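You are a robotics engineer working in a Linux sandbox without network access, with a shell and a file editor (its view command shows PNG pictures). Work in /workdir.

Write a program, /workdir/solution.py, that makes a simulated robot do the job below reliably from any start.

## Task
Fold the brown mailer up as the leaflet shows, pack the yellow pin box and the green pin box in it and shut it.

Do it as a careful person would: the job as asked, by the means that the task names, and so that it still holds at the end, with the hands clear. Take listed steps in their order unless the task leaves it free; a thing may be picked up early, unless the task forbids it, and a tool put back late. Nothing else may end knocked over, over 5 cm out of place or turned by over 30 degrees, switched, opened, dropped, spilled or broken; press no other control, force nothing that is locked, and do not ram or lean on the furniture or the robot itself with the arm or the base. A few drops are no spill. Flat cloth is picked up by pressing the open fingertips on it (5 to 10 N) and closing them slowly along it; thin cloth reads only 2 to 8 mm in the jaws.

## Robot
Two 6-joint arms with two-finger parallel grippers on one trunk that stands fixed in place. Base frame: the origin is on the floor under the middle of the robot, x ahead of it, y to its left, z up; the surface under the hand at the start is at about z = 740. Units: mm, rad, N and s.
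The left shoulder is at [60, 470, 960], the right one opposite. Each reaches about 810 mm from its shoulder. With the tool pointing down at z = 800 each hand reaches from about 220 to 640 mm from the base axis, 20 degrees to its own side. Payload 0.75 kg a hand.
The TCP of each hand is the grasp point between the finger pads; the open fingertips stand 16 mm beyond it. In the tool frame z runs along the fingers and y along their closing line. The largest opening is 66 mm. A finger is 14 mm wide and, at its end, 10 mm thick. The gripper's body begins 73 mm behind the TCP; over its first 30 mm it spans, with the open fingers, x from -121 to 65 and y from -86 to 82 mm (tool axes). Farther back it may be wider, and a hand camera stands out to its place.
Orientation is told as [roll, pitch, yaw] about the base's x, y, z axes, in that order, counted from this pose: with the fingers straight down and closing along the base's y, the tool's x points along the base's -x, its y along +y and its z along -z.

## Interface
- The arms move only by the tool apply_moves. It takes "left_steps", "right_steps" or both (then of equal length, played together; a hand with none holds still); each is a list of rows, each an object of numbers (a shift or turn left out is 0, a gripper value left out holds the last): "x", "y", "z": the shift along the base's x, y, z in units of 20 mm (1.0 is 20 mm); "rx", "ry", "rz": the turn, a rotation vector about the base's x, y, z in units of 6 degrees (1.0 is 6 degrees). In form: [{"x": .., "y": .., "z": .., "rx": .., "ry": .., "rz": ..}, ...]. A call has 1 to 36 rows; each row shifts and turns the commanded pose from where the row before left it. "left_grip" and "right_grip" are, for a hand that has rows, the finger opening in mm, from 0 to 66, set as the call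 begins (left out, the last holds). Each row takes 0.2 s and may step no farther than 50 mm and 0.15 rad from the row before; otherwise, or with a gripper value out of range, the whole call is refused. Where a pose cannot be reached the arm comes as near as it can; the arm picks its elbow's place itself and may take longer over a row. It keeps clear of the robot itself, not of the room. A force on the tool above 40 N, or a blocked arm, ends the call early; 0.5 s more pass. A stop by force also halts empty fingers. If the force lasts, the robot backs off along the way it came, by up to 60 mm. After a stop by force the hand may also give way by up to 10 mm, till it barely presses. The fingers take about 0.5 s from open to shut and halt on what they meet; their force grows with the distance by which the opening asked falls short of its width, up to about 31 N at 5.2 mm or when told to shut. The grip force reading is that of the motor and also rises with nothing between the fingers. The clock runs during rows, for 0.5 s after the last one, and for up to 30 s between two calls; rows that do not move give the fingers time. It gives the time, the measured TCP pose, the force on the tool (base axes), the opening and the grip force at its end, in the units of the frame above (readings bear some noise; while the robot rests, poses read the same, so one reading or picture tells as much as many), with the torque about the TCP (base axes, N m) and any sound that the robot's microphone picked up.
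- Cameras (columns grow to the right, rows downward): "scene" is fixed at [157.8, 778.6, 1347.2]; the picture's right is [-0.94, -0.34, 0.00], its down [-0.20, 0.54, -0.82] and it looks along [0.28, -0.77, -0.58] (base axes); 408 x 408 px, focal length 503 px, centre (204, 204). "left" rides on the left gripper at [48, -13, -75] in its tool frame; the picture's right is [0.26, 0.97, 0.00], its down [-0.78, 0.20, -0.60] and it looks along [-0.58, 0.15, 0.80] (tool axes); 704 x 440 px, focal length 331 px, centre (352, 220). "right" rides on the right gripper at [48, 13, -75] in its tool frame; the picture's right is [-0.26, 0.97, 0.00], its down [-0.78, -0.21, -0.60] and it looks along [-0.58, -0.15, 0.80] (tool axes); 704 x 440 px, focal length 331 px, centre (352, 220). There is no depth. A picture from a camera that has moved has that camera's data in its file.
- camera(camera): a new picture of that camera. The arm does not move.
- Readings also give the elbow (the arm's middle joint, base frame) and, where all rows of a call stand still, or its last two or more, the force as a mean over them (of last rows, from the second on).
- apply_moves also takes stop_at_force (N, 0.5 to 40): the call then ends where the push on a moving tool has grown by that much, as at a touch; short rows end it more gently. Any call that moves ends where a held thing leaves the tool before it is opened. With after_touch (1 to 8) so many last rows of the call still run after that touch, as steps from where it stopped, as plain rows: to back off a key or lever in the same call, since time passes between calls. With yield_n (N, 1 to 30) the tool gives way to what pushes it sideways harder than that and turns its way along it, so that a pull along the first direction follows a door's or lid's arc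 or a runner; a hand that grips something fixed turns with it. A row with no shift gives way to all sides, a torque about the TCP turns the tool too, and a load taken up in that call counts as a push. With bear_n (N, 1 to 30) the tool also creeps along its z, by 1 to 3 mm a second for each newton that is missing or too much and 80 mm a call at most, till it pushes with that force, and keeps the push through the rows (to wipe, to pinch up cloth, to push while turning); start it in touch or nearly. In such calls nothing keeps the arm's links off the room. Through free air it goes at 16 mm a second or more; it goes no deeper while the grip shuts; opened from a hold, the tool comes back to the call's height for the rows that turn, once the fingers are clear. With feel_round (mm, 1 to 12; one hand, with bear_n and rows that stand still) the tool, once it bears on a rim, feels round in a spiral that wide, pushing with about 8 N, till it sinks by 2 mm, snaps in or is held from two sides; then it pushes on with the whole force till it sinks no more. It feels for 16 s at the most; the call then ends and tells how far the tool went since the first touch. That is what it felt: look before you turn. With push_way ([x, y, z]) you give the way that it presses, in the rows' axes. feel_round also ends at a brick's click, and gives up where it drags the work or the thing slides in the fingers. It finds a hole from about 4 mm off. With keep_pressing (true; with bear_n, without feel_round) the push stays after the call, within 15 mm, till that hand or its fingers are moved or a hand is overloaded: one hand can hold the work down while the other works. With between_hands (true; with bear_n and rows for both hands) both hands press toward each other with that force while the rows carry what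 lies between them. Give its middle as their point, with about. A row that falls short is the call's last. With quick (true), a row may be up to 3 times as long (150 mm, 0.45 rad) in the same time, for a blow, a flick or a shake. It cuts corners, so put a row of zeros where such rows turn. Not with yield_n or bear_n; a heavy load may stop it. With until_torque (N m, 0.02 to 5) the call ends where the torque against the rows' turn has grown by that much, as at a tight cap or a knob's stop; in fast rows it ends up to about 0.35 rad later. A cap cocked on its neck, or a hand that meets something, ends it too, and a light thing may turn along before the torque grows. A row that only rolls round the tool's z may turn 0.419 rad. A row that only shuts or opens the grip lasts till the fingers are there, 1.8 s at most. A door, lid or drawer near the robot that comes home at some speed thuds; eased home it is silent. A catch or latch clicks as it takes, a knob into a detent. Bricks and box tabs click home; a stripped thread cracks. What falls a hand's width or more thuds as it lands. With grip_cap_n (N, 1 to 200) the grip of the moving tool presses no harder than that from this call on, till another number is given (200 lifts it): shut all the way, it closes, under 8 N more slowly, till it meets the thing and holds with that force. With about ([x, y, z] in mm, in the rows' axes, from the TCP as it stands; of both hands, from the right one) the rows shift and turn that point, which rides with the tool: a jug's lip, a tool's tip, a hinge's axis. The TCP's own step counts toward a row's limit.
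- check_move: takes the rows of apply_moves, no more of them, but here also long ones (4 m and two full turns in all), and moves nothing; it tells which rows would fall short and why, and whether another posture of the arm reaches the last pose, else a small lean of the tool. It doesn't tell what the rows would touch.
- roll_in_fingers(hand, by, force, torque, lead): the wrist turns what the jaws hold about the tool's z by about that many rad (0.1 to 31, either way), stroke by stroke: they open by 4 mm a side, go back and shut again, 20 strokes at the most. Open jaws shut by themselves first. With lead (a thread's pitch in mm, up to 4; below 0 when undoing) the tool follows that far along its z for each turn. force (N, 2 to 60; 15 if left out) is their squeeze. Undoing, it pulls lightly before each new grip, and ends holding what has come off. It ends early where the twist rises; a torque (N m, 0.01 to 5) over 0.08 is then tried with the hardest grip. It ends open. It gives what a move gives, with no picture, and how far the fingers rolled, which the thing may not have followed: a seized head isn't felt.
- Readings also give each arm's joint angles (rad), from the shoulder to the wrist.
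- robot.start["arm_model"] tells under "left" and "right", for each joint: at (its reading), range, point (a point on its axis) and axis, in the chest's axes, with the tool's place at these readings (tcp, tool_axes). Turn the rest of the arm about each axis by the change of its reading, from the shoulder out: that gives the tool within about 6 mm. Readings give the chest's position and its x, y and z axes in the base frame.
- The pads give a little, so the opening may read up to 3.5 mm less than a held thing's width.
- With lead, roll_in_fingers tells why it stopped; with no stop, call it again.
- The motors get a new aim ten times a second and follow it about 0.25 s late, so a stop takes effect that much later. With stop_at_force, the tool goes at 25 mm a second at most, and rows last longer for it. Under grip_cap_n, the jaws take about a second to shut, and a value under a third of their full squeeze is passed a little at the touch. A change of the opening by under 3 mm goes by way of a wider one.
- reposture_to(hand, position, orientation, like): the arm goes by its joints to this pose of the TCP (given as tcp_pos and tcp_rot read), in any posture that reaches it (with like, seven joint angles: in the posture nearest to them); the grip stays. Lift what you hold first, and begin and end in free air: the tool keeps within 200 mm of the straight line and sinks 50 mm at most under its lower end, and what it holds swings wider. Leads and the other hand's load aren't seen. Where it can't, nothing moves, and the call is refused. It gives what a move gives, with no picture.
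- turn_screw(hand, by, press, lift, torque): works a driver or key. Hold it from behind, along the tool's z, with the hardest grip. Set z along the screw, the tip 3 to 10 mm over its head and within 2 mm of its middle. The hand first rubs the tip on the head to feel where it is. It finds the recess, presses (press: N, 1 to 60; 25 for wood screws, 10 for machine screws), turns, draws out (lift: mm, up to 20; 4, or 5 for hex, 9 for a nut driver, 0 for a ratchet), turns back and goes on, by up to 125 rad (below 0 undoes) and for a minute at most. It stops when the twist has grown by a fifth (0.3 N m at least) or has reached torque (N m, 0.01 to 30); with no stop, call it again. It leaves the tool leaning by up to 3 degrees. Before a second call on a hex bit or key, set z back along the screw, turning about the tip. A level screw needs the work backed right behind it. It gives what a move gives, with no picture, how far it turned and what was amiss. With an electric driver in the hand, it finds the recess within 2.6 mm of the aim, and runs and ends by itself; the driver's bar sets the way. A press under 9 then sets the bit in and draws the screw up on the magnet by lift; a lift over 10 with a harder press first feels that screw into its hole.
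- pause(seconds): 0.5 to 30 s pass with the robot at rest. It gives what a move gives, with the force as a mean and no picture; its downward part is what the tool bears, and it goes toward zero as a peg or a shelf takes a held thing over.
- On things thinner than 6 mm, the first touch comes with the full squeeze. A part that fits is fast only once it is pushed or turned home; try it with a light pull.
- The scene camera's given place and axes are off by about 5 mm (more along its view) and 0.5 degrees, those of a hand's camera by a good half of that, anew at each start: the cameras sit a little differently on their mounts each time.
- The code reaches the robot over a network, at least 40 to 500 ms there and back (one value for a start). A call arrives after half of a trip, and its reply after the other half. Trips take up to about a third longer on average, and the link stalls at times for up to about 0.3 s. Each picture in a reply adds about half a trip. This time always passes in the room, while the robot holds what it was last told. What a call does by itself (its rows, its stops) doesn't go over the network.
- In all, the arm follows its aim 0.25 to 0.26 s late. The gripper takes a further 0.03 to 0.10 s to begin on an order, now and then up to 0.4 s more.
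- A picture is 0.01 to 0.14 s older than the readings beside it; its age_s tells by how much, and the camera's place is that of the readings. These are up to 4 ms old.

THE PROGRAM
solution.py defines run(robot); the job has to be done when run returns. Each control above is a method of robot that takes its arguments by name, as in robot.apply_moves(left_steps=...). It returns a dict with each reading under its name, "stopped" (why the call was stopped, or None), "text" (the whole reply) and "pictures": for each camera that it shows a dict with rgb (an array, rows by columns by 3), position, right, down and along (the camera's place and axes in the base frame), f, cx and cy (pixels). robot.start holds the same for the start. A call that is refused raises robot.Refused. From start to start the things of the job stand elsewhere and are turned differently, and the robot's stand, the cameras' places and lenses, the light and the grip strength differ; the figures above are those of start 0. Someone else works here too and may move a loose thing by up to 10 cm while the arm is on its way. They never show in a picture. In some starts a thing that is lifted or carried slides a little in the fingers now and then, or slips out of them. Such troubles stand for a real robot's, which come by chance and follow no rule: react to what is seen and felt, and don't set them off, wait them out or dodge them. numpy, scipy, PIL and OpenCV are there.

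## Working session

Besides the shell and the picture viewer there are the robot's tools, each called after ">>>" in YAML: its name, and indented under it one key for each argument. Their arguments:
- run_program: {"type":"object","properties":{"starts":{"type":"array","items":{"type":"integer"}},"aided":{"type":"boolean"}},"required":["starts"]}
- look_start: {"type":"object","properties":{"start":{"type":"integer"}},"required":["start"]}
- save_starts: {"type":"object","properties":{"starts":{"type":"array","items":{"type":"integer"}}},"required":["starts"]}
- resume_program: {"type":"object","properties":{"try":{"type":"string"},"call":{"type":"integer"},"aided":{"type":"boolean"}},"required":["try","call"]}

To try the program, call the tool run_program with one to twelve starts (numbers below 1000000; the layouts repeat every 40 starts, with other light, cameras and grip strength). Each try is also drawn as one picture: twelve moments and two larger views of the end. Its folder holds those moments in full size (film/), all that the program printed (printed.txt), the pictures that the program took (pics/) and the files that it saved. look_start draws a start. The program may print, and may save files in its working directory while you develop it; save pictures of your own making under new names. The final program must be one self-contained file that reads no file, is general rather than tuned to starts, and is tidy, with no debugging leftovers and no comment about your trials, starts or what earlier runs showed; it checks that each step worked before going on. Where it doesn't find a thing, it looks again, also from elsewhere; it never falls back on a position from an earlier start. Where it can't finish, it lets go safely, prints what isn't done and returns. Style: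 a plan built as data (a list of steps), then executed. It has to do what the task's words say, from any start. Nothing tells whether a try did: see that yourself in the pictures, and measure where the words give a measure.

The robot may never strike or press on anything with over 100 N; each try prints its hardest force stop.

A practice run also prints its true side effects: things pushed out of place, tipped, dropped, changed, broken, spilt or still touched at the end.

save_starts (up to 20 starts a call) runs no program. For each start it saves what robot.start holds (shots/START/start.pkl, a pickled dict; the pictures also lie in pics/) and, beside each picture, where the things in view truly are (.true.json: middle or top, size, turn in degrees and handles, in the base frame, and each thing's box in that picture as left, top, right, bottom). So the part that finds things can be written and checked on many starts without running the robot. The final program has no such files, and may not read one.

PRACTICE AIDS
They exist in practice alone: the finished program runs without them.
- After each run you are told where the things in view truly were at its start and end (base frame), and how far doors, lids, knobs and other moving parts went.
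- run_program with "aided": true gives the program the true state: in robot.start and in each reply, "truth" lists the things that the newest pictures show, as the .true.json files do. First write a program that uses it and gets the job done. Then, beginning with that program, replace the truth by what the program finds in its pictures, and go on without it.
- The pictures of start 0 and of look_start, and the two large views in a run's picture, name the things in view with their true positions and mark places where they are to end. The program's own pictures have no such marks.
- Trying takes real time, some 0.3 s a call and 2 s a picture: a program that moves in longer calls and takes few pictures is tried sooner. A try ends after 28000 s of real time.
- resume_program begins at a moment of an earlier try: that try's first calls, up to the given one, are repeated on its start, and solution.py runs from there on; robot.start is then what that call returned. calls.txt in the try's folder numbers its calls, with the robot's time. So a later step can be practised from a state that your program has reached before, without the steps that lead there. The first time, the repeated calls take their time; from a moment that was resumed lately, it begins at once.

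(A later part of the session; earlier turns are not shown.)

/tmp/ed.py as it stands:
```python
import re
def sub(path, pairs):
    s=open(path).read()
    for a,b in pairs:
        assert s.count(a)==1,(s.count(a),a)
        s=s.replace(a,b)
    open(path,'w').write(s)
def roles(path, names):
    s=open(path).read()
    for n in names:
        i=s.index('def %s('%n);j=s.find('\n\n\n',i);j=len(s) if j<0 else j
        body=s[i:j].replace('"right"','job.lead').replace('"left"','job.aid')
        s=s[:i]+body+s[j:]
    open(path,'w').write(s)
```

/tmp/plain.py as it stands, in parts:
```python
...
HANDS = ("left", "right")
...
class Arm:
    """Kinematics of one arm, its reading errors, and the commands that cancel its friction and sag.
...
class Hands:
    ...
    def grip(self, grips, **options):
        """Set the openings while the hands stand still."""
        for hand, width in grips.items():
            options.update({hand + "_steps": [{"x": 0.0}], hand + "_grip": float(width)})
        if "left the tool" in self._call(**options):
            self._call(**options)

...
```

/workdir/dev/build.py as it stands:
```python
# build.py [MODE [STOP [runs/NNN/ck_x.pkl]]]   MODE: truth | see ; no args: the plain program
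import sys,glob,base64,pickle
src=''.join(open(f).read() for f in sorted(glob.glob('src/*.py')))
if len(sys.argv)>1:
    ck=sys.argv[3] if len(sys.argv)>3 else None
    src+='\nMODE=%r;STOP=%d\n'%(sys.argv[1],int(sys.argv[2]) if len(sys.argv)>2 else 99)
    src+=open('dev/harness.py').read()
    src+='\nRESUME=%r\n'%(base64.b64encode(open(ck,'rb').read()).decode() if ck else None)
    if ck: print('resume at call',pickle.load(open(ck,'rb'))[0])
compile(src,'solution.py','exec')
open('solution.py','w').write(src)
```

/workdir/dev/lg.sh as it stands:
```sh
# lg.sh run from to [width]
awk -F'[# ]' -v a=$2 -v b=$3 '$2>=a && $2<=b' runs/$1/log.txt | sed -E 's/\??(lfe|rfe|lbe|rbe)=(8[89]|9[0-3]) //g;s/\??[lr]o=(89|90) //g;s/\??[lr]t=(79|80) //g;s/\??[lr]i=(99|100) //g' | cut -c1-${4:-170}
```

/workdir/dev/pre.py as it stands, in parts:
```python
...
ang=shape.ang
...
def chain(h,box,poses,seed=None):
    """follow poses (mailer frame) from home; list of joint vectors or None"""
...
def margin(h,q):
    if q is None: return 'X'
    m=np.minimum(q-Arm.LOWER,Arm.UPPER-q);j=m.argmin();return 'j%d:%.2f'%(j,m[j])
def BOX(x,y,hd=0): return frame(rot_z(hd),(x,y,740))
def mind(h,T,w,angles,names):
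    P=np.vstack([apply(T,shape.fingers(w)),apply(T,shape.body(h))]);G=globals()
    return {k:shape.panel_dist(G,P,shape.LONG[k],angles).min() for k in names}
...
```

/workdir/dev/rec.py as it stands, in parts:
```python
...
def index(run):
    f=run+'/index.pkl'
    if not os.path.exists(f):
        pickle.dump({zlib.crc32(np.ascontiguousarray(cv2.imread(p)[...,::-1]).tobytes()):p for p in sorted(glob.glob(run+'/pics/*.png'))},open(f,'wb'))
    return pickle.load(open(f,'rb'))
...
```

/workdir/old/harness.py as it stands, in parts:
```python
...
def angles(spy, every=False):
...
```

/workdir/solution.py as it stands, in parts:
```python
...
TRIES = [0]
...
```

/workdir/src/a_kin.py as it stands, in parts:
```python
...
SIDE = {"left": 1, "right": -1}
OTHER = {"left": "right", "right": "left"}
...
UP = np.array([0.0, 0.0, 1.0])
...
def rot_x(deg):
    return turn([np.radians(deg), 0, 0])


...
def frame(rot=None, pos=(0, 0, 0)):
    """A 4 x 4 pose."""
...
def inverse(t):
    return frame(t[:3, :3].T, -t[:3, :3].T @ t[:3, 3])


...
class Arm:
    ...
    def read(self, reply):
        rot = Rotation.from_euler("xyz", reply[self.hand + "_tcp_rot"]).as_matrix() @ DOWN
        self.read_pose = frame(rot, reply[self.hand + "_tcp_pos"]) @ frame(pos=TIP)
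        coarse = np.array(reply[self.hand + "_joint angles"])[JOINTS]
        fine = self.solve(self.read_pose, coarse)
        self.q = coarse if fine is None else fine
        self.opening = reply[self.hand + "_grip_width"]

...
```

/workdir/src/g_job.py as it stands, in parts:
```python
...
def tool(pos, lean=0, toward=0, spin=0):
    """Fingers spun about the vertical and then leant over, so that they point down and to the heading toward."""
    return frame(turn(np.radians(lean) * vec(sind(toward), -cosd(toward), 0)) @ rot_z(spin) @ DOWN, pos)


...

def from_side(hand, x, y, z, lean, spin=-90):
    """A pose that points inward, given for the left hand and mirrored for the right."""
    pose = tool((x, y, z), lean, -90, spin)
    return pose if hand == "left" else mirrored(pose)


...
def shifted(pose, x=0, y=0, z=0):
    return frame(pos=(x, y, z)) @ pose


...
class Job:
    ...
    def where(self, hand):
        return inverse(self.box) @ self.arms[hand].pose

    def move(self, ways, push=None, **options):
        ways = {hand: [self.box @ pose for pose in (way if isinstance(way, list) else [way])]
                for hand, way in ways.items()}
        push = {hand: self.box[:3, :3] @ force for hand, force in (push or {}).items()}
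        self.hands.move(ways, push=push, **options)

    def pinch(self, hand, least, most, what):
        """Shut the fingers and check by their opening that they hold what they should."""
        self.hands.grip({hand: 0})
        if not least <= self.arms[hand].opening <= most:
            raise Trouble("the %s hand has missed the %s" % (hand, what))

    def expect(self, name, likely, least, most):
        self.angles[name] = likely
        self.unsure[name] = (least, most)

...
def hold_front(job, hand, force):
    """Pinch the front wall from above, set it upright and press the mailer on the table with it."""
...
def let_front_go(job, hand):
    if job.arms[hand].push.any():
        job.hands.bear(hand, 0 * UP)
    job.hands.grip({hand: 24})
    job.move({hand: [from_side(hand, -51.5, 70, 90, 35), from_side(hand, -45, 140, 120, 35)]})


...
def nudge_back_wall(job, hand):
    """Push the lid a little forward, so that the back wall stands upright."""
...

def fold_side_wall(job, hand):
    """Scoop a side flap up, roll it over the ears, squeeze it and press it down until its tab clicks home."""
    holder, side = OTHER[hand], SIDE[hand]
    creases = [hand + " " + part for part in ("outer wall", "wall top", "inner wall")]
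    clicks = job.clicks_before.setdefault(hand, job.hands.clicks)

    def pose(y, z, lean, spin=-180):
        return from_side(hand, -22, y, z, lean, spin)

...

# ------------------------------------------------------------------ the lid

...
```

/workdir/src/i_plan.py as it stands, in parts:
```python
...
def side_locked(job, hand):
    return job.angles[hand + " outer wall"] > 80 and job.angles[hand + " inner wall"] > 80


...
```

```bash
cd /workdir && cat runs/069_start30/brief.txt | cut -c1-220; grep -n "fold_side_wall\|nudge\|HEARD\|fit err\|get_clear" runs/069_start30/log.txt | sed -n '/fold_side_wall/,$p' | head -62 | sed -E 's/\??(lfe|rfe|lbe|rbe)=(8[89]|9[0-3]) //g' | cut -c1-190
```

```text
#274 fit err (-2.4,-0.6) -0.8 q0.97 rt:69/48
#278 fit err (-1.5,-0.8) -1.0 q0.94 rt:69/48
#290 STOP stopped in row 6 (right hand): the force on the tool passed its limit 
#290 TROUBLE a move was stopped: stopped in row 6 (right hand): the force on the tool passed its limit  ['fold_side_wall:1420'] F=90 B=87 lfe=90 rfe=95 lbe=90 rbe=96 ro=47 rt=106 ri=10 ?lw=-4 M=(412,-12,741)/2/0
#298 fit err (-1.9,-1.9) -0.7 q0.98 rt:42/58 ri:46/29
#302 fit err (-0.3,-0.8) -1.1 q0.97 rt:42/58 ri:46/29
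#308 fit err (-1.9,-1.1) -0.7 q0.98 rt:41/58 ri:46/28
#312 fit err (-0.9,-0.5) -1.1 q0.97 rt:40/58 ri:46/28
#324 STOP stopped in row 6 (right hand): the force on the tool passed its limit 
#324 TROUBLE a move was stopped: stopped in row 6 (right hand): the force on the tool passed its limit  ['fold_side_wall:1420'] F=90 B=87 lfe=90 rfe=95 lbe=90 rbe=94 ro=33 rt=120 ?lw=-4 M=(409,-9,741)/2/0
#332 fit err (-1.4,-1.5) -0.7 q0.97 rt:40/66 ri:46/19
#336 fit err (-0.5,-0.9) -1.2 q0.96 rt:40/66 ri:46/19
#348 STOP stopped in row 6 (right hand): the force on the tool passed its limit 
#348 TROUBLE a move was stopped: stopped in row 6 (right hand): the force on the tool passed its limit  ['fold_side_wall:1420'] F=90 B=87 lfe=90 rfe=102 lbe=90 rbe=100 ro=41 rt=117 ?lw=-4 M=(416,-5,741)/3/0
#356 fit err (-2.1,-1.2) -0.8 q0.98 rt:41/68 ri:47/18
#360 fit err (-0.7,-1.0) -1.0 q0.97 rt:41/67 ri:47/18
#366 fit err (-2.3,-1.6) -0.5 q0.98 rt:40/67 ri:47/18
#370 fit err (-0.3,-0.0) -1.1 q0.97 rt:39/67 ri:46/18
#382 STOP stopped in row 6 (right hand): the force on the tool passed its limit 
#382 TROUBLE a move was stopped: stopped in row 6 (right hand): the force on the tool passed its limit  ['fold_side_wall:1420'] F=90 B=87 lfe=90 rfe=104 lbe=90 rbe=100 ro=37 rt=120 ?lw=-4 M=(409,-10,741)/2/0
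#390 fit err (-1.5,-1.3) -0.6 q0.98 rt:44/69 ri:45/18
#394 fit err (-0.6,-1.0) -1.2 q0.96 rt:44/69 ri:45/18
#406 STOP stopped in row 7 (right hand): the force on the tool passed its limit 
#406 TROUBLE a move was stopped: stopped in row 7 (right hand): the force on the tool passed its limit  ['fold_side_wall:1420'] F=90 B=87 lfe=90 rfe=95 lbe=90 rbe=96 ro=33 rt=118 ri=2 ?lw=-4 M=(415,-6,742)/3/0
#414 fit err (-1.8,-1.8) -0.5 q0.97 rt:44/70 ri:46/17
FAILED 10 roll the right side wall in a move was stopped: stopped in row 7 (right hand): the force on the tool passed its limit at 40 N (the readings are from after the stop); the commanded pose is now the measured one
232:#251 fold_side_wall:1411 R(-22,-239,52) e(0,1,2) F(3,1,4) w0 | F=90 B=89 L=2 ?rbe=94 lw=-4 M=(407,-15,742)/0/0
233:#252 fold_side_wall:1414 L(-52,54,45) e(0,0,0) F(10,-12,-9) w2 R(-23,-230,12) e(-1,0,-0) F(-9,-4,8) w0 | F=90 B=88 ?rbe=94 lo=5 lw=-4 M=(407,-11,755)/1/7
234:#253 fold_side_wall:1415 R(-22,-184,45) e(0,-1,-1) F(-2,-2,-9) w0 | F=90 B=88 rbe=94 lo=5 ro=10 rt=6 ri=5 lw=-4 M=(408,-10,755)/1/7
235:#254 fold_side_wall:1416 L(-52,48,39) e(0,-1,1) F(-9,12,6) w2 | F=90 B=88 rbe=94 ro=25 rt=8 ri=7 lw=-4 M=(407,-13,743)/1/1
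236:#255 fold_side_wall:1417 R(-20,-122,85) e(2,0,-0) F(-11,-13,1) w0 | F=92 B=88 rbe=94 ro=74 rt=6 ri=5 ?lw=-4 M=(406,-14,744)/0/2
237:#256 fold_side_wall:1418 R(-19,-104,77) e(3,-4,-1) F(-11,-15,2) w56 | F=90 B=88 rbe=94 ro=91 rt=35 ri=12 ?lw=-4 M=(406,-14,742)/1/0
238:#257 fold_side_wall:1419 R(-22,-86,45) e(0,2,3) F(-11,-14,5) w56 | F=90 B=88 rbe=94 ro=90 rt=98 ri=10 ?lw=-4 M=(406,-14,742)/1/0
239:#258 fold_side_wall:1420 R(-20,-82,15) e(2,0,1) F(-5,-10,5) w35 | F=90 B=88 ro=90 rt=99 ri=54 ?lw=-4 M=(406,-15,741)/1/0
240:#259 fold_side_wall:1421 R(-18,-91,17) e(4,-3,1) F(14,11,-5) w10 | F=90 B=88 ro=90 rt=69 ri=111 ?lw=-4 M=(407,-14,742)/1/0
241:#260 fold_side_wall:1422 R(-18,-91,18) e(4,-3,2) F(11,7,-5) w10 | F=90 B=88 ro=90 rt=68 ri=112 ?lw=-4 M=(407,-14,742)/1/0
242:#261 fold_side_wall:1423 R(-19,-90,17) e(3,0,1) F(14,15,-5) w8 | F=90 B=87 ro=90 rt=65 ri=114 ?lw=-4 M=(407,-14,742)/1/0
243:#262 fold_side_wall:1424 R(-20,-90,17) e(2,-1,1) F(13,15,-6) w9 | F=90 B=87 ro=90 rt=65 ri=114 ?lw=-4 M=(407,-14,742)/0/0
244:#263 fold_side_wall:1429 R(-21,-90,17) e(1,0,1) F(9,10,-6) w26 | F=90 B=87 ro=89 rt=69 ri=98 ?lw=-4 M=(407,-15,742)/0/0
245:#264 fold_side_wall:1431 R(-22,-87,73) e(0,2,1) F(-1,-2,-8) w26 | F=90 ?B=87 ro=52 rt=54 ri=63 ?lw=-4 M=(406,-16,742)/1/0
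246:#265 fold_side_wall:1432 R(-23,-90,62) e(-1,0,-0) F(3,4,5) w0 | F=90 B=87 ro=51 rt=55 ri=64 ?lw=-4 M=(406,-16,742)/1/0
247:#266 fold_side_wall:1435 R(-23,-90,58) e(-1,0,2) F(-10,-11,12) w0 | F=90 B=87 ro=51 rt=54 ri=67 ?lw=-4 M=(406,-15,742)/1/0
248:#267 fold_side_wall:1435 R(-23,-89,58) e(-1,1,2) F(-8,-9,14) w0 | F=90 B=87 rbe=95 ro=52 rt=52 ri=69 ?lw=-4 M=(406,-15,741)/1/0
249:#268 fold_side_wall:1435 R(-23,-88,57) e(-1,1,1) F(-14,-15,20) w0 | F=90 B=87 rbe=98 ro=53 rt=48 ri=73 ?lw=-4 M=(407,-15,741)/1/0
250:#269 fold_side_wall:1436 R(-23,-149,109) e(-1,1,-1) F(13,11,-3) w0 | F=90 B=87 rbe=94 ro=52 rt=48 ri=63 ?lw=-4 M=(407,-16,741)/1/0
254:== #274 fit err (-2.4,-0.6) -0.8 q0.97 rt:69/48
258:== #278 fit err (-1.5,-0.8) -1.0 q0.94 rt:69/48
259:#279 nudge_back_wall:1390 R(100,-108,112) e(0,0,-1) F(-15,-8,4) w0 | F=90 B=86 rbe=94 ?ro=52 rt=48 ri=63 lw=-4 M=(407,-17,742)/0/0
260:#280 nudge_back_wall:1391 R(52,-108,115) e(2,-2,2) F(16,4,-5) w0 | F=91 B=93 L=3 rbe=94 ro=51 rt=49 ri=63 ?lw=-4 M=(406,-18,743)/0/1
261:#281 nudge_back_wall:1392 R(74,-111,112) e(-1,1,-1) F(-15,-5,3) w0 | F=90 B=89 L=2 rbe=94 ro=51 rt=49 ri=63 ?lw=-4 M=(407,-18,742)/0/0
262:#282 nudge_back_wall:1393 R(21,-194,114) e(1,1,1) F(15,2,-7) w0 | F=90 B=89 L=2 ?rbe=94 ro=51 rt=49 ri=63 lw=-4 M=(407,-18,742)/0/0
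263:#283 fold_side_wall:1411 R(-22,-238,52) e(0,2,2) F(4,2,5) w0 | F=90 B=89 L=2 ?rbe=94 ro=51 rt=49 ri=63 lw=-4 M=(407,-18,742)/0/0
264:#284 fold_side_wall:1414 L(-52,52,46) e(1,0,1) F(11,-12,-9) w2 R(-23,-229,12) e(-1,1,-0) F(-10,-3,9) w0 | F=89 B=88 ?rbe=94 lo=5 ro=51 rt=49 ?ri=63 lw=-4 M=(406,-14,755)/0/7
265:#285 fold_side_wall:1415 R(-21,-183,46) e(1,0,-0) F(1,-1,-9) w0 | F=89 B=88 rbe=94 lo=5 ro=51 rt=49 ri=63 lw=-4 M=(406,-14,756)/0/7
266:#286 fold_side_wall:1416 L(-53,47,38) e(0,-1,-0) F(-10,12,7) w2 | F=90 B=87 rbe=94 ro=51 rt=49 ri=63 ?lw=-4 M=(406,-16,742)/1/0
267:#287 fold_side_wall:1417 R(-23,-122,86) e(-1,0,1) F(-12,-11,1) w0 | F=90 B=87 rbe=94 ro=51 rt=49 ri=63 ?lw=-4 M=(406,-16,742)/0/0
268:#288 fold_side_wall:1418 R(-23,-100,77) e(-1,0,-1) F(-11,-13,0) w56 | F=90 B=87 rbe=94 ro=51 rt=49 ri=63 ?lw=-4 M=(406,-17,742)/0/0
269:#289 fold_side_wall:1419 R(-19,-90,52) e(3,-2,10) F(-13,-18,15) w57 | F=90 B=87 ro=48 rt=93 ri=24 ?lw=-4 M=(408,-15,742)/1/0
271:#290 fold_side_wall:1420 R(-13,-89,51) e(0,0,0) F(9,9,6) w39 | F=90 B=87 rfe=95 rbe=96 ro=47 rt=106 ri=10 ?lw=-4 M=(412,-12,741)/2/0
272:== #290 TROUBLE a move was stopped: stopped in row 6 (right hand): the force on the tool passed its limit  ['fold_side_wall:1420'] F=90 B=87 rfe=95 rbe=96 ro=47 rt=106 ri=10 ?lw=-4 M=(41
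273:#291 get_clear:1783 L(-47,49,37) e(0,0,0) F(2,-1,0) w26 R(-13,-88,50) e(0,1,-1) F(8,10,1) w63 | F=86 B=87 rbe=94 ro=39 rt=83 ri=31 ?lw=-4 M=(412,-12,741)/2/0
274:#292 get_clear:1792 L(-49,81,81) e(-1,0,-1) F(10,-12,-8) w26 | F=86 ?B=87 rbe=94 ro=39 rt=82 ri=31 lw=-4 M=(412,-12,741)/1/0
275:#293 get_clear:1792 L(-48,190,119) e(0,0,-1) F(11,-8,-6) w26 | F=86 B=87 rbe=94 ro=38 rt=82 ri=31 lw=-4 M=(412,-12,741)/1/0
276:#294 get_clear:1792 R(-14,-89,104) e(1,1,-0) F(-1,-1,-8) w63 | F=86 ?B=87 rbe=94 ro=40 rt=58 ri=29 lw=-4 M=(412,-11,741)/1/0
277:#295 get_clear:1792 R(-16,-190,120) e(-2,0,-0) F(14,12,-3) w63 | ?F=86 ?B=87 rbe=94 ro=40 rt=58 ri=29 lw=-4 M=(412,-11,741)/1/0
279:== #298 fit err (-1.9,-1.9) -0.7 q0.98 rt:42/58 ri:46/29
283:== #302 fit err (-0.3,-0.8) -1.1 q0.97 rt:42/58 ri:46/29
288:== #308 fit err (-1.9,-1.1) -0.7 q0.98 rt:41/58 ri:46/28
292:== #312 fit err (-0.9,-0.5) -1.1 q0.97 rt:40/58 ri:46/28
293:#313 nudge_back_wall:1390 R(100,-108,113) e(0,0,-0) F(-12,-5,4) w0 | F=89 B=85 rbe=94 ?ro=40 rt=58 ri=28 lw=-4 M=(403,-15,742)/1/0
294:#314 nudge_back_wall:1391 R(53,-108,116) e(3,-2,3) F(16,3,-5) w0 | F=91 B=93 rbe=94 ro=40 rt=58 ri=28 ?lw=-4 M=(403,-16,743)/0/2
295:#315 nudge_back_wall:1392 R(74,-111,112) e(-1,1,-1) F(-15,-5,4) w0 | F=90 B=89 rbe=94 ro=40 rt=58 ri=28 ?lw=-4 M=(403,-16,742)/0/0
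296:#316 nudge_back_wall:1393 R(21,-192,114) e(1,3,1) F(13,3,-8) w0 | F=90 B=89 ?rbe=94 ro=40 rt=58 ri=28 lw=-4 M=(403,-16,742)/0/0
297:#317 fold_side_wall:1411 R(-23,-238,51) e(-1,2,1) F(3,2,4) w0 | F=90 B=89 ?rbe=94 ro=40 rt=58 ri=28 lw=-4 M=(403,-16,742)/0/0
298:#318 fold_side_wall:1414 L(-52,52,45) e(1,-1,-0) F(9,-11,-8) w3 R(-22,-230,13) e(0,0,1) F(-4,-3,6) w0 | F=90 B=88 ?rbe=94 lo=5 ro=40 rt=58 ?ri=28 lw=-4 M=(403,-12,755)/1/7
299:#319 fold_side_wall:1415 R(-22,-184,45) e(0,-1,-1) F(-2,-2,-10) w0 | F=90 B=88 rbe=94 lo=5 ro=40 rt=58 ri=28 lw=-4 M=(403,-12,755)/1/7
300:#320 fold_side_wall:1416 L(-53,48,38) e(0,0,-0) F(-11,11,5) w3 | F=90 B=87 rbe=94 ro=41 rt=58 ri=28 lw=-4 M=(402,-12,742)/1/0
301:#321 fold_side_wall:1417 R(-22,-121,85) e(0,1,-0) F(-11,-12,1) w0 | F=90 B=87 rbe=94 ro=41 rt=58 ri=28 ?lw=-4 M=(403,-13,742)/1/0
302:#322 fold_side_wall:1418 R(-23,-102,78) e(-1,-2,0) F(-11,-12,1) w56 | F=90 B=87 rbe=94 ro=41 rt=58 ri=28 ?lw=-4 M=(403,-13,742)/1/0
303:#323 fold_side_wall:1419 R(-21,-89,48) e(1,-1,6) F(-14,-16,10) w56 | F=90 B=88 ro=35 rt=96 ri=26 ?lw=-4 M=(404,-13,742)/1/0
305:#324 fold_side_wall:1420 R(-13,-93,44) e(0,0,0) F(9,8,5) w39 | F=90 B=87 rfe=95 rbe=94 ro=33 rt=120 ?lw=-4 M=(409,-9,741)/2/0
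306:== #324 TROUBLE a move was stopped: stopped in row 6 (right hand): the force on the tool passed its limit  ['fold_side_wall:1420'] F=90 B=87 rfe=95 rbe=94 ro=33 rt=120 ?lw=-4 M=(409,-9,7
307:#325 get_clear:1783 L(-46,50,37) e(0,0,0) F(2,-1,1) w26 R(-14,-92,44) e(-1,1,-0) F(3,3,0) w63 | F=86 B=87 rbe=94 ro=30 rt=92 ri=19 ?lw=-4 M=(409,-8,741)/2/0
308:#326 get_clear:1792 L(-47,81,81) e(1,-1,-1) F(11,-11,-8) w26 | F=86 ?B=87 rbe=94 ro=30 rt=92 ri=19 lw=-4 M=(409,-8,741)/2/0
309:#327 get_clear:1792 L(-49,191,119) e(-2,1,-1) F(11,-8,-6) w26 | F=86 B=87 rbe=94 ro=30 rt=91 ri=20 lw=-4 M=(409,-8,741)/2/0
310:#328 get_clear:1792 R(-14,-89,100) e(1,3,2) F(-1,-1,-8) w63 | F=86 ?B=87 rbe=94 ro=40 rt=66 ri=19 lw=-4 M=(409,-8,741)/2/0
311:#329 get_clear:1792 R(-16,-193,119) e(-1,-3,-1) F(13,12,-2) w63 | ?F=86 ?B=87 rbe=94 ro=40 rt=66 ri=19 lw=-4 M=(409,-8,741)/2/0
313:== #332 fit err (-1.4,-1.5) -0.7 q0.97 rt:40/66 ri:46/19
```

```bash
cd /workdir && python - <<'E'
s=open('src/g_job.py').read()
i=s.index('def fold_side_wall');j=s.index('# ------------------------------------------------------------------ the lid')
new='''def astride(hand, y, z, lean, spin=-180):
    """A pose with the fingers closing across a side wall."""
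    return from_side(hand, -22, y, z, lean, spin)


def scoop_flap(job, hand):
    """Tip the mailer to get under a side flap, raise it and bend its upper part over the ears."""
    holder, side, pose = OTHER[hand], SIDE[hand], partial(astride, hand)
    held = inverse(job.box) @ job.arms[holder].goal_pose
    tilted = frame(pos=(0, -side * 93, 0)) @ frame(rot_x(side * 7)) @ frame(pos=(0, side * 93, 2)) @ held
    job.move({hand: pose(240, 50, 45, -90)}, step=35, grips={hand: 0})
    job.move({holder: tilted, hand: pose(230, 12, 45, -90)}, step=8)
    job.move({hand: [pose(200, 13, 45, -90), pose(198, 26, 45, -90), pose(183, 46, 45, -90)]}, step=8)
    job.move({holder: held}, step=4)
    job.move({hand: [pose(155, 70, 25, -125), pose(122, 85, 12, -170)]}, step=10)
    job.move({hand: [pose(122, 85, 12), pose(100, 78, 12)]}, step=8, grips={hand: 56})
    job.move({hand: [pose(91, 58, 12), pose(88, 42, 5)]}, step=6)


def catch_flap(job, hand):
    """Push a side flap that has sprung open back up with the outer finger, and bend it down with the inner one."""
    pose = partial(astride, hand)
    job.move({hand: [pose(225, 90, 35, -135), pose(215, 48, 40)]}, step=30, grips={hand: 56})
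    job.move({hand: [pose(135, 46, 40), pose(78, 58, 40)]}, step=10)
    job.move({hand: [pose(80, 52, 20), pose(82, 42, 5)]}, step=5, grips={hand: 42})


def press_side_home(job, hand, locked):
    """Squeeze the doubled wall, and press it down until its tab clicks."""
    pose = partial(astride, hand)
    job.move({hand: [pose(83, 28, 0), pose(82, 14, -6)]}, step=5, grips={hand: 36})
    job.move({hand: pose(88, 16, -3)}, grips={hand: 0}, touching=[hand])
    job.pinch(hand, 5, 16, "side wall")
    job.move({hand: pose(89.7, 16, 0)}, step=3, touching=[hand])
    job.hands.grip({hand: 0}, grip_cap_n=5)
    height = job.where(hand)[2, 3]
    for k in range(6):
        if not locked():
            job.move({hand: pose(89.7, height - 1.5 * k, 0)}, step=1, push={hand: -(8 + 2 * k) * UP})
    job.hands.grip({hand: 26}, grip_cap_n=200)
    if not locked():    # the wall has slid through the fingers: press on its top instead
        job.move({hand: pose(89.7, 72, 0)}, step=20)
        job.move({hand: pose(89.7, 62, 0)}, step=2, grips={hand: 0}, settle=1.5)
    for force in (10, 16, 22):
        if not locked():
            job.move({hand: pose(89.7, 56, 0)}, step=2, push={hand: -force * UP})
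    job.move({hand: [pose(88, 72, 0), pose(150, 110, 15, -140)]}, step=20)


def fold_side_wall(job, hand):
    creases = [hand + " " + part for part in ("outer wall", "wall top", "inner wall")]
    clicks = job.clicks_before.setdefault(hand, job.hands.clicks)
    hold_front(job, OTHER[hand], 0)
    if job.angles["back wall"] < 87:
        nudge_back_wall(job, hand)
    raise_flap = catch_flap if job.angles[creases[0]] > 28 else scoop_flap
    for crease in creases:
        job.expect(crease, 45, 0, 105)
    raise_flap(job, hand)
    press_side_home(job, hand, lambda: job.hands.clicks > clicks)
    if job.hands.clicks > clicks:
        for crease, angle in zip(creases, (90, 80, 99)):
            job.expect(crease, angle, angle - 1, angle + 1)
    let_front_go(job, OTHER[hand])


'''
open('src/g_job.py','w').write(s[:i]+new+s[j:])
E
sed -n 1,45p src/a_kin.py
```

```text
"""Folds a flat mailer blank into a box, packs two pin boxes in it and shuts it.

PLAN, at the end of this file, lists the steps. A jointed model of the mailer is fitted to the hand cameras' pictures
after each of them, and a step is taken up again until it is seen to be done. Lengths are in mm and forces in N;
angles are in degrees, except for the arms' joints and in rotation vectors.
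"""

import re
from collections import namedtuple
from contextlib import suppress
from functools import lru_cache
from itertools import chain, product

import cv2
import numpy as np
from scipy import ndimage
from scipy.spatial.transform import Rotation

HANDS = ("left", "right")
CAMERAS = ("scene", *HANDS)
SIDE = {"left": 1, "right": -1}
OTHER = {"left": "right", "right": "left"}
DOWN = np.diag([-1.0, 1.0, -1.0])   # tool axes with the fingers straight down
TIP = np.array([0.0, 0.0, 15.0])    # middle between the fingertips' ends, in the tool frame
JOINTS = [0, 1, 3, 4, 5, 6]         # the readings list a seventh joint that never moves
UP = np.array([0.0, 0.0, 1.0])


class Trouble(Exception):
    """A step cannot be carried out, or did not work."""


# ------------------------------------------------------------------ geometry

def vec(*values):
    return np.array(values, float)


def unit(v):
    return np.asarray(v, float) / np.linalg.norm(v)


def skew(a):
    return np.array([[0, -a[2], a[1]], [a[2], 0, -a[0]], [-a[1], a[0], 0]], float)
```

```bash
cd /workdir && python - <<'E'
exec(open('/tmp/ed.py').read())
sub('src/a_kin.py',[("import lru_cache","import lru_cache, partial")])
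s=open('src/g_job.py').read()
s=s.replace("locked()","has_clicked(job, hand)")
open('src/g_job.py','w').write(s)
sub('src/g_job.py',[
('def press_side_home(job, hand, locked):','''def has_clicked(job, hand):
    return job.hands.clicks > job.clicks_before.get(hand, job.hands.clicks)


def press_side_home(job, hand):'''),
("    clicks = job.clicks_before.setdefault","    job.clicks_before.setdefault"),
('''    press_side_home(job, hand, lambda: job.hands.clicks > clicks)
    if job.hands.clicks > clicks:
''','''    press_side_home(job, hand)
    if has_clicked(job, hand):
'''),
])
sub('src/i_plan.py',[('''job.angles[hand + " outer wall"] > 80 and job.angles[hand + " inner wall"] > 80''','''has_clicked(job, hand) and job.angles[hand + " outer wall"] > 80''')])
E
sed 's/raise_flap = catch_flap if .*/raise_flap = catch_flap/' -i.bak src/g_job.py && python dev/dry.py -c 38 2>&1 | grep -E "ok|FAIL|flap|side"; python dev/dry.py -c 14 2>&1 | grep -E "ok|FAIL|flap|side"; mv src/g_job.py.bak src/g_job.py; grep -n "raise_flap" src/g_job.py
```

```text
38 FAIL step 10 the right hand cannot reach a place that it needs [('fold_side_wall', 1459), ('catch_flap', 1419)] parky[312. 270.] parkg[ 312. -280.]
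14 FAIL step 10 the right hand cannot reach a place that it needs [('fold_side_wall', 1459), ('catch_flap', 1419)] parky[312. 370.]
550:    raise_flap = catch_flap if job.angles[creases[0]] > 28 else scoop_flap
553:    raise_flap(job, hand)
```

```bash
cd /workdir && cat > /tmp/t1.py <<'E'
exec(open('dev/pre.py').read())
for box in (BOX(408,-20),BOX(412,52),BOX(397,-32,-4),BOX(419,-8,4)):
  for h in HANDS:
    for spin in (-180,-160,-145):
      out=[]
      look=shifted(from_side(h,-20,215,140,38),*(np.clip(box[:3,3],(310,-80,0),(420,80,1000))))
      P=[inverse(box)@look]+[astride(h,*p) for p in ((200,90,30,-135),(190,48,40,spin),(170,48,40,spin),(135,46,40,spin),(78,58,40,spin),(80,52,20),(82,42,5))]
      print(box[:2,3],h,spin,[margin(h,q) for q in chain(h,box,P)])
E
python /tmp/t1.py
```

```text
[408. -20.] left -180 ['j1:0.96', 'j5:0.58', 'j5:-0.72', 'j5:-0.67', 'j5:-0.58', 'j5:-0.35', 'j5:0.41', 'j1:0.44']
[408. -20.] left -160 ['j1:0.96', 'j5:0.58', 'j5:-0.37', 'j5:-0.32', 'j5:-0.23', 'j5:-0.00', 'j5:0.41', 'j1:0.44']
[408. -20.] left -145 ['j1:0.96', 'j5:0.58', 'j5:-0.10', 'j5:-0.06', 'j5:0.03', 'j5:0.26', 'j5:0.41', 'j1:0.44']
[408. -20.] right -180 ['j2:0.96', 'j5:0.47', 'j5:-0.80', 'j5:-0.76', 'j5:-0.69', 'j5:-0.48', 'j5:0.30', 'j1:0.53']
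[408. -20.] right -160 ['j2:0.96', 'j5:0.47', 'j5:-0.45', 'j5:-0.41', 'j5:-0.34', 'j5:-0.13', 'j5:0.30', 'j1:0.53']
[408. -20.] right -145 ['j2:0.96', 'j5:0.47', 'j5:-0.19', 'j5:-0.15', 'j5:-0.08', 'j5:0.13', 'j5:0.30', 'j1:0.53']
[412.  52.] left -180 ['j2:0.95', 'j5:0.39', 'j5:-0.84', 'j5:-0.81', 'j5:-0.75', 'j5:-0.57', 'j5:0.21', 'j5:0.57']
[412.  52.] left -160 ['j2:0.95', 'j5:0.39', 'j5:-0.50', 'j5:-0.46', 'j5:-0.40', 'j5:-0.22', 'j5:0.21', 'j5:0.57']
[412.  52.] left -145 ['j2:0.95', 'j5:0.39', 'j5:-0.23', 'j5:-0.20', 'j5:-0.14', 'j5:0.05', 'j5:0.21', 'j5:0.57']
[412.  52.] right -180 ['j1:0.91', 'j5:0.68', 'j5:-0.63', 'j5:-0.57', 'j5:-0.47', 'j5:-0.23', 'j1:0.48', 'j1:0.35']
[412.  52.] right -160 ['j1:0.91', 'j5:0.68', 'j5:-0.28', 'j5:-0.22', 'j5:-0.12', 'j5:0.12', 'j1:0.48', 'j1:0.35']
[412.  52.] right -145 ['j1:0.91', 'j5:0.68', 'j5:-0.01', 'j5:0.04', 'j5:0.14', 'j5:0.38', 'j1:0.48', 'j1:0.35']
[397. -32.] left -180 ['j1:0.97', 'j5:0.56', 'j5:-0.68', 'j5:-0.64', 'j5:-0.56', 'j5:-0.35', 'j5:0.36', 'j1:0.43']
[397. -32.] left -160 ['j1:0.97', 'j5:0.56', 'j5:-0.33', 'j5:-0.29', 'j5:-0.21', 'j5:0.00', 'j5:0.36', 'j1:0.43']
[397. -32.] left -145 ['j1:0.97', 'j5:0.56', 'j5:-0.07', 'j5:-0.03', 'j5:0.05', 'j5:0.27', 'j5:0.36', 'j1:0.43']
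[397. -32.] right -180 ['j2:0.91', 'j5:0.47', 'j5:-0.89', 'j5:-0.85', 'j5:-0.78', 'j5:-0.55', 'j5:0.37', 'j1:0.59']
[397. -32.] right -160 ['j2:0.91', 'j5:0.47', 'j5:-0.54', 'j5:-0.50', 'j5:-0.43', 'j5:-0.20', 'j5:0.37', 'j1:0.59']
[397. -32.] right -145 ['j2:0.91', 'j5:0.47', 'j5:-0.28', 'j5:-0.24', 'j5:-0.17', 'j5:0.06', 'j5:0.37', 'j1:0.59']
[419.  -8.] left -180 ['j1:0.94', 'j5:0.61', 'j5:-0.75', 'j5:-0.70', 'j5:-0.61', 'j5:-0.36', 'j5:0.47', 'j1:0.46']
[419.  -8.] left -160 ['j1:0.94', 'j5:0.61', 'j5:-0.40', 'j5:-0.35', 'j5:-0.26', 'j5:-0.01', 'j5:0.47', 'j1:0.46']
[419.  -8.] left -145 ['j1:0.94', 'j5:0.61', 'j5:-0.14', 'j5:-0.09', 'j5:0.00', 'j5:0.25', 'j5:0.47', 'j1:0.46']
[419.  -8.] right -180 ['j1:0.95', 'j5:0.47', 'j5:-0.72', 'j5:-0.68', 'j5:-0.61', 'j5:-0.43', 'j5:0.24', 'j1:0.47']
[419.  -8.] right -160 ['j1:0.95', 'j5:0.47', 'j5:-0.37', 'j5:-0.33', 'j5:-0.26', 'j5:-0.08', 'j5:0.24', 'j1:0.47']
[419.  -8.] right -145 ['j1:0.95', 'j5:0.47', 'j5:-0.11', 'j5:-0.07', 'j5:-0.00', 'j5:0.18', 'j5:0.24', 'j1:0.47']
```

```bash
cd /workdir && cat > /tmp/t1.py <<'E'
exec(open('dev/pre.py').read())
res=[]
boxes=(BOX(408,-20),BOX(412,52),BOX(397,-32,-4),BOX(419,-8,4))
for lean in (15,25,35,45):
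 for toward in (-150,-120,-90,-60,-30):
  for spin in (-180,-160,-140,-120):
    R=tool((0,0,0),lean,toward,spin)[:3,:3];c=R[:,1]*np.sign(R[1,1])
    if c[2]>-0.3: continue
    worst=9
    for box in boxes[:2]:
      for h in HANDS:
        f=(lambda T:T) if h=='left' else mirrored
        look=shifted(from_side(h,-20,215,140,38),*(np.clip(box[:3,3],(310,-80,0),(420,80,1000))))
        P=[inverse(box)@look]+[f(tool((-22,y,z),lean,toward,spin)) for y,z in ((175,48),(78,58))]
        for q in chain(h,box,P): worst=min(worst,-9 if q is None else np.minimum(q-Arm.LOWER,Arm.UPPER-q).min())
    if worst>-0.1:
        d=min(min(mind('left',tool((-22,y,z),lean,toward,spin),50,ang(B=90,F=90),['lw','L']).values()) for y,z in((175,48),(130,48),(100,52),(78,58)))
        print(lean,toward,spin,c.round(2),round(worst,2),round(d))
E
python /tmp/t1.py
```

```text
25 -90 -160 [-0.34  0.85 -0.4 ] 0.07 12
25 -90 -140 [-0.64  0.69 -0.32] 0.42 2
25 -60 -160 [-0.3   0.86 -0.42] 0.07 30
25 -60 -140 [-0.6   0.69 -0.42] 0.42 22
25 -60 -120 [-0.83  0.43 -0.37] 0.57 14
25 -30 -160 [-0.28  0.9  -0.32] 0.54 47
25 -30 -140 [-0.57  0.72 -0.4 ] 0.54 39
25 -30 -120 [-0.78  0.45 -0.42] 0.54 30
35 -120 -160 [-0.4   0.84 -0.37] 0.07 -1
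35 -90 -140 [-0.64  0.63 -0.44] 0.04 6
45 -150 -180 [-0.13  0.93 -0.35] -0.02 -1
45 -120 -160 [-0.44  0.78 -0.45] -0.07 -1
45 -90 -120 [-0.87  0.35 -0.35] 0.09 0
```

```bash
cd /workdir && python - <<'E'
exec(open('/tmp/ed.py').read())
sub('src/g_job.py',[
('''def from_side(hand, x, y, z, lean, spin=-90):''','''def from_side(hand, x, y, z, lean, spin=-90, toward=-90):'''),
("    pose = tool((x, y, z), lean, -90, spin)","    pose = tool((x, y, z), lean, toward, spin)"),
('''def astride(hand, y, z, lean, spin=-180):''','''def astride(hand, y, z, lean, spin=-180, toward=-90):'''),
("from_side(hand, -22, y, z, lean, spin)","from_side(hand, -22, y, z, lean, spin, toward)"),
('''    pose = partial(astride, hand)
    job.move({hand: [pose(225, 90, 35, -135), pose(215, 48, 40)]}, step=30, grips={hand: 56})
    job.move({hand: [pose(135, 46, 40), pose(78, 58, 40)]}, step=10)
    job.move({hand: [pose(80, 52, 20), pose(82, 42, 5)]}, step=5, grips={hand: 42})
''','''    pose = partial(astride, hand, lean=26, spin=-152, toward=-55)
    job.move({hand: [pose(210, 90), pose(210, 48)]}, step=30, grips={hand: 50})
    job.move({hand: [pose(120, 48), pose(78, 52)]}, step=10)
    job.move({hand: astride(hand, 80, 42, 5)}, step=5, grips={hand: 40})
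''')])
E
sed 's/raise_flap = catch_flap if .*/raise_flap = catch_flap/' -i.bak src/g_job.py && python dev/dry.py -c 38 2>&1 | grep -E "ok|FAIL|flap|side"; python dev/dry.py -c 14 2>&1 | grep -E "ok|FAIL|flap|side"; mv src/g_job.py.bak src/g_job.py; grep -n "raise_flap" src/g_job.py
cat > dev/hack1.py <<'E'
s=open('solution.py').read()
a='''    for k in range(6):
        if not has_clicked(job, hand):'''
assert s.count(a)==1
open('solution.py','w').write(s.replace(a,a.replace('range(6)','range(6 if TRIES[0] > 1 else 0 if hand == "right" else 2)')))
E
python dev/build.py see 12 && python dev/hack1.py
```

```text
38 ok t609 n273 parky[312. 270.] parkg[ 312. -280.] 
WARN catch_flap:1421 {'r:rfe': -3, 'l:lfe': -3}
WARN press_side_home:1432 {'r:rfe': -4, 'l:lfe': -4}
WARN press_side_home:1434 {'r:rfe': -2, 'l:lfe': -2}
14 FAIL step 11 the left hand cannot reach a place that it needs [('fold_side_wall', 1459), ('catch_flap', 1419)] parky[312. 370.]
WARN catch_flap:1421 {'r:rfe': -3}
WARN press_side_home:1432 {'r:rfe': -4}
WARN press_side_home:1434 {'r:rfe': -2}
550:    raise_flap = catch_flap if job.angles[creases[0]] > 28 else scoop_flap
553:    raise_flap(job, hand)
```

```bash
cd /workdir && python - <<'E'
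exec(open('/tmp/ed.py').read())
sub('src/g_job.py',[
("spin=-152, toward=-55","spin=-146, toward=-55"),
("[pose(210, 90), pose(210, 48)]","[pose(188, 100), pose(188, 48)]"),
("catch_flap if job.angles[creases[0]] > 28 else","catch_flap if sum(job.angles[crease] for crease in creases) > 85 else")])
E
sed 's/raise_flap = catch_flap if .*/raise_flap = catch_flap/' -i.bak src/g_job.py && python dev/dry.py -c 38 2>&1 | grep -E "ok|FAIL|flap|side"; python dev/dry.py -c 14 2>&1 | grep -E "ok|FAIL|flap|side"; mv src/g_job.py.bak src/g_job.py; grep -n "raise_flap" src/g_job.py
python dev/build.py see 12 && python dev/hack1.py
```

```text
38 ok t608 n273 parky[312. 270.] parkg[ 312. -280.] 
WARN catch_flap:1420 {'r:rfe': -2, 'l:lfe': -2}
WARN catch_flap:1421 {'r:rfe': -4, 'l:lfe': -4}
WARN press_side_home:1432 {'r:rfe': -4, 'l:lfe': -4}
WARN press_side_home:1434 {'r:rfe': -2, 'l:lfe': -2}
14 ok t604 n276 parky[312. 370.] 
WARN catch_flap:1420 {'r:rfe': -2, 'l:lfe': -2}
WARN catch_flap:1421 {'r:rfe': -4, 'l:lfe': -4}
WARN press_side_home:1432 {'r:rfe': -4, 'l:lfe': -4}
WARN press_side_home:1434 {'r:rfe': -2, 'l:lfe': -2}
550:    raise_flap = catch_flap if sum(job.angles[crease] for crease in creases) > 85 else scoop_flap
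553:    raise_flap(job, hand)
```

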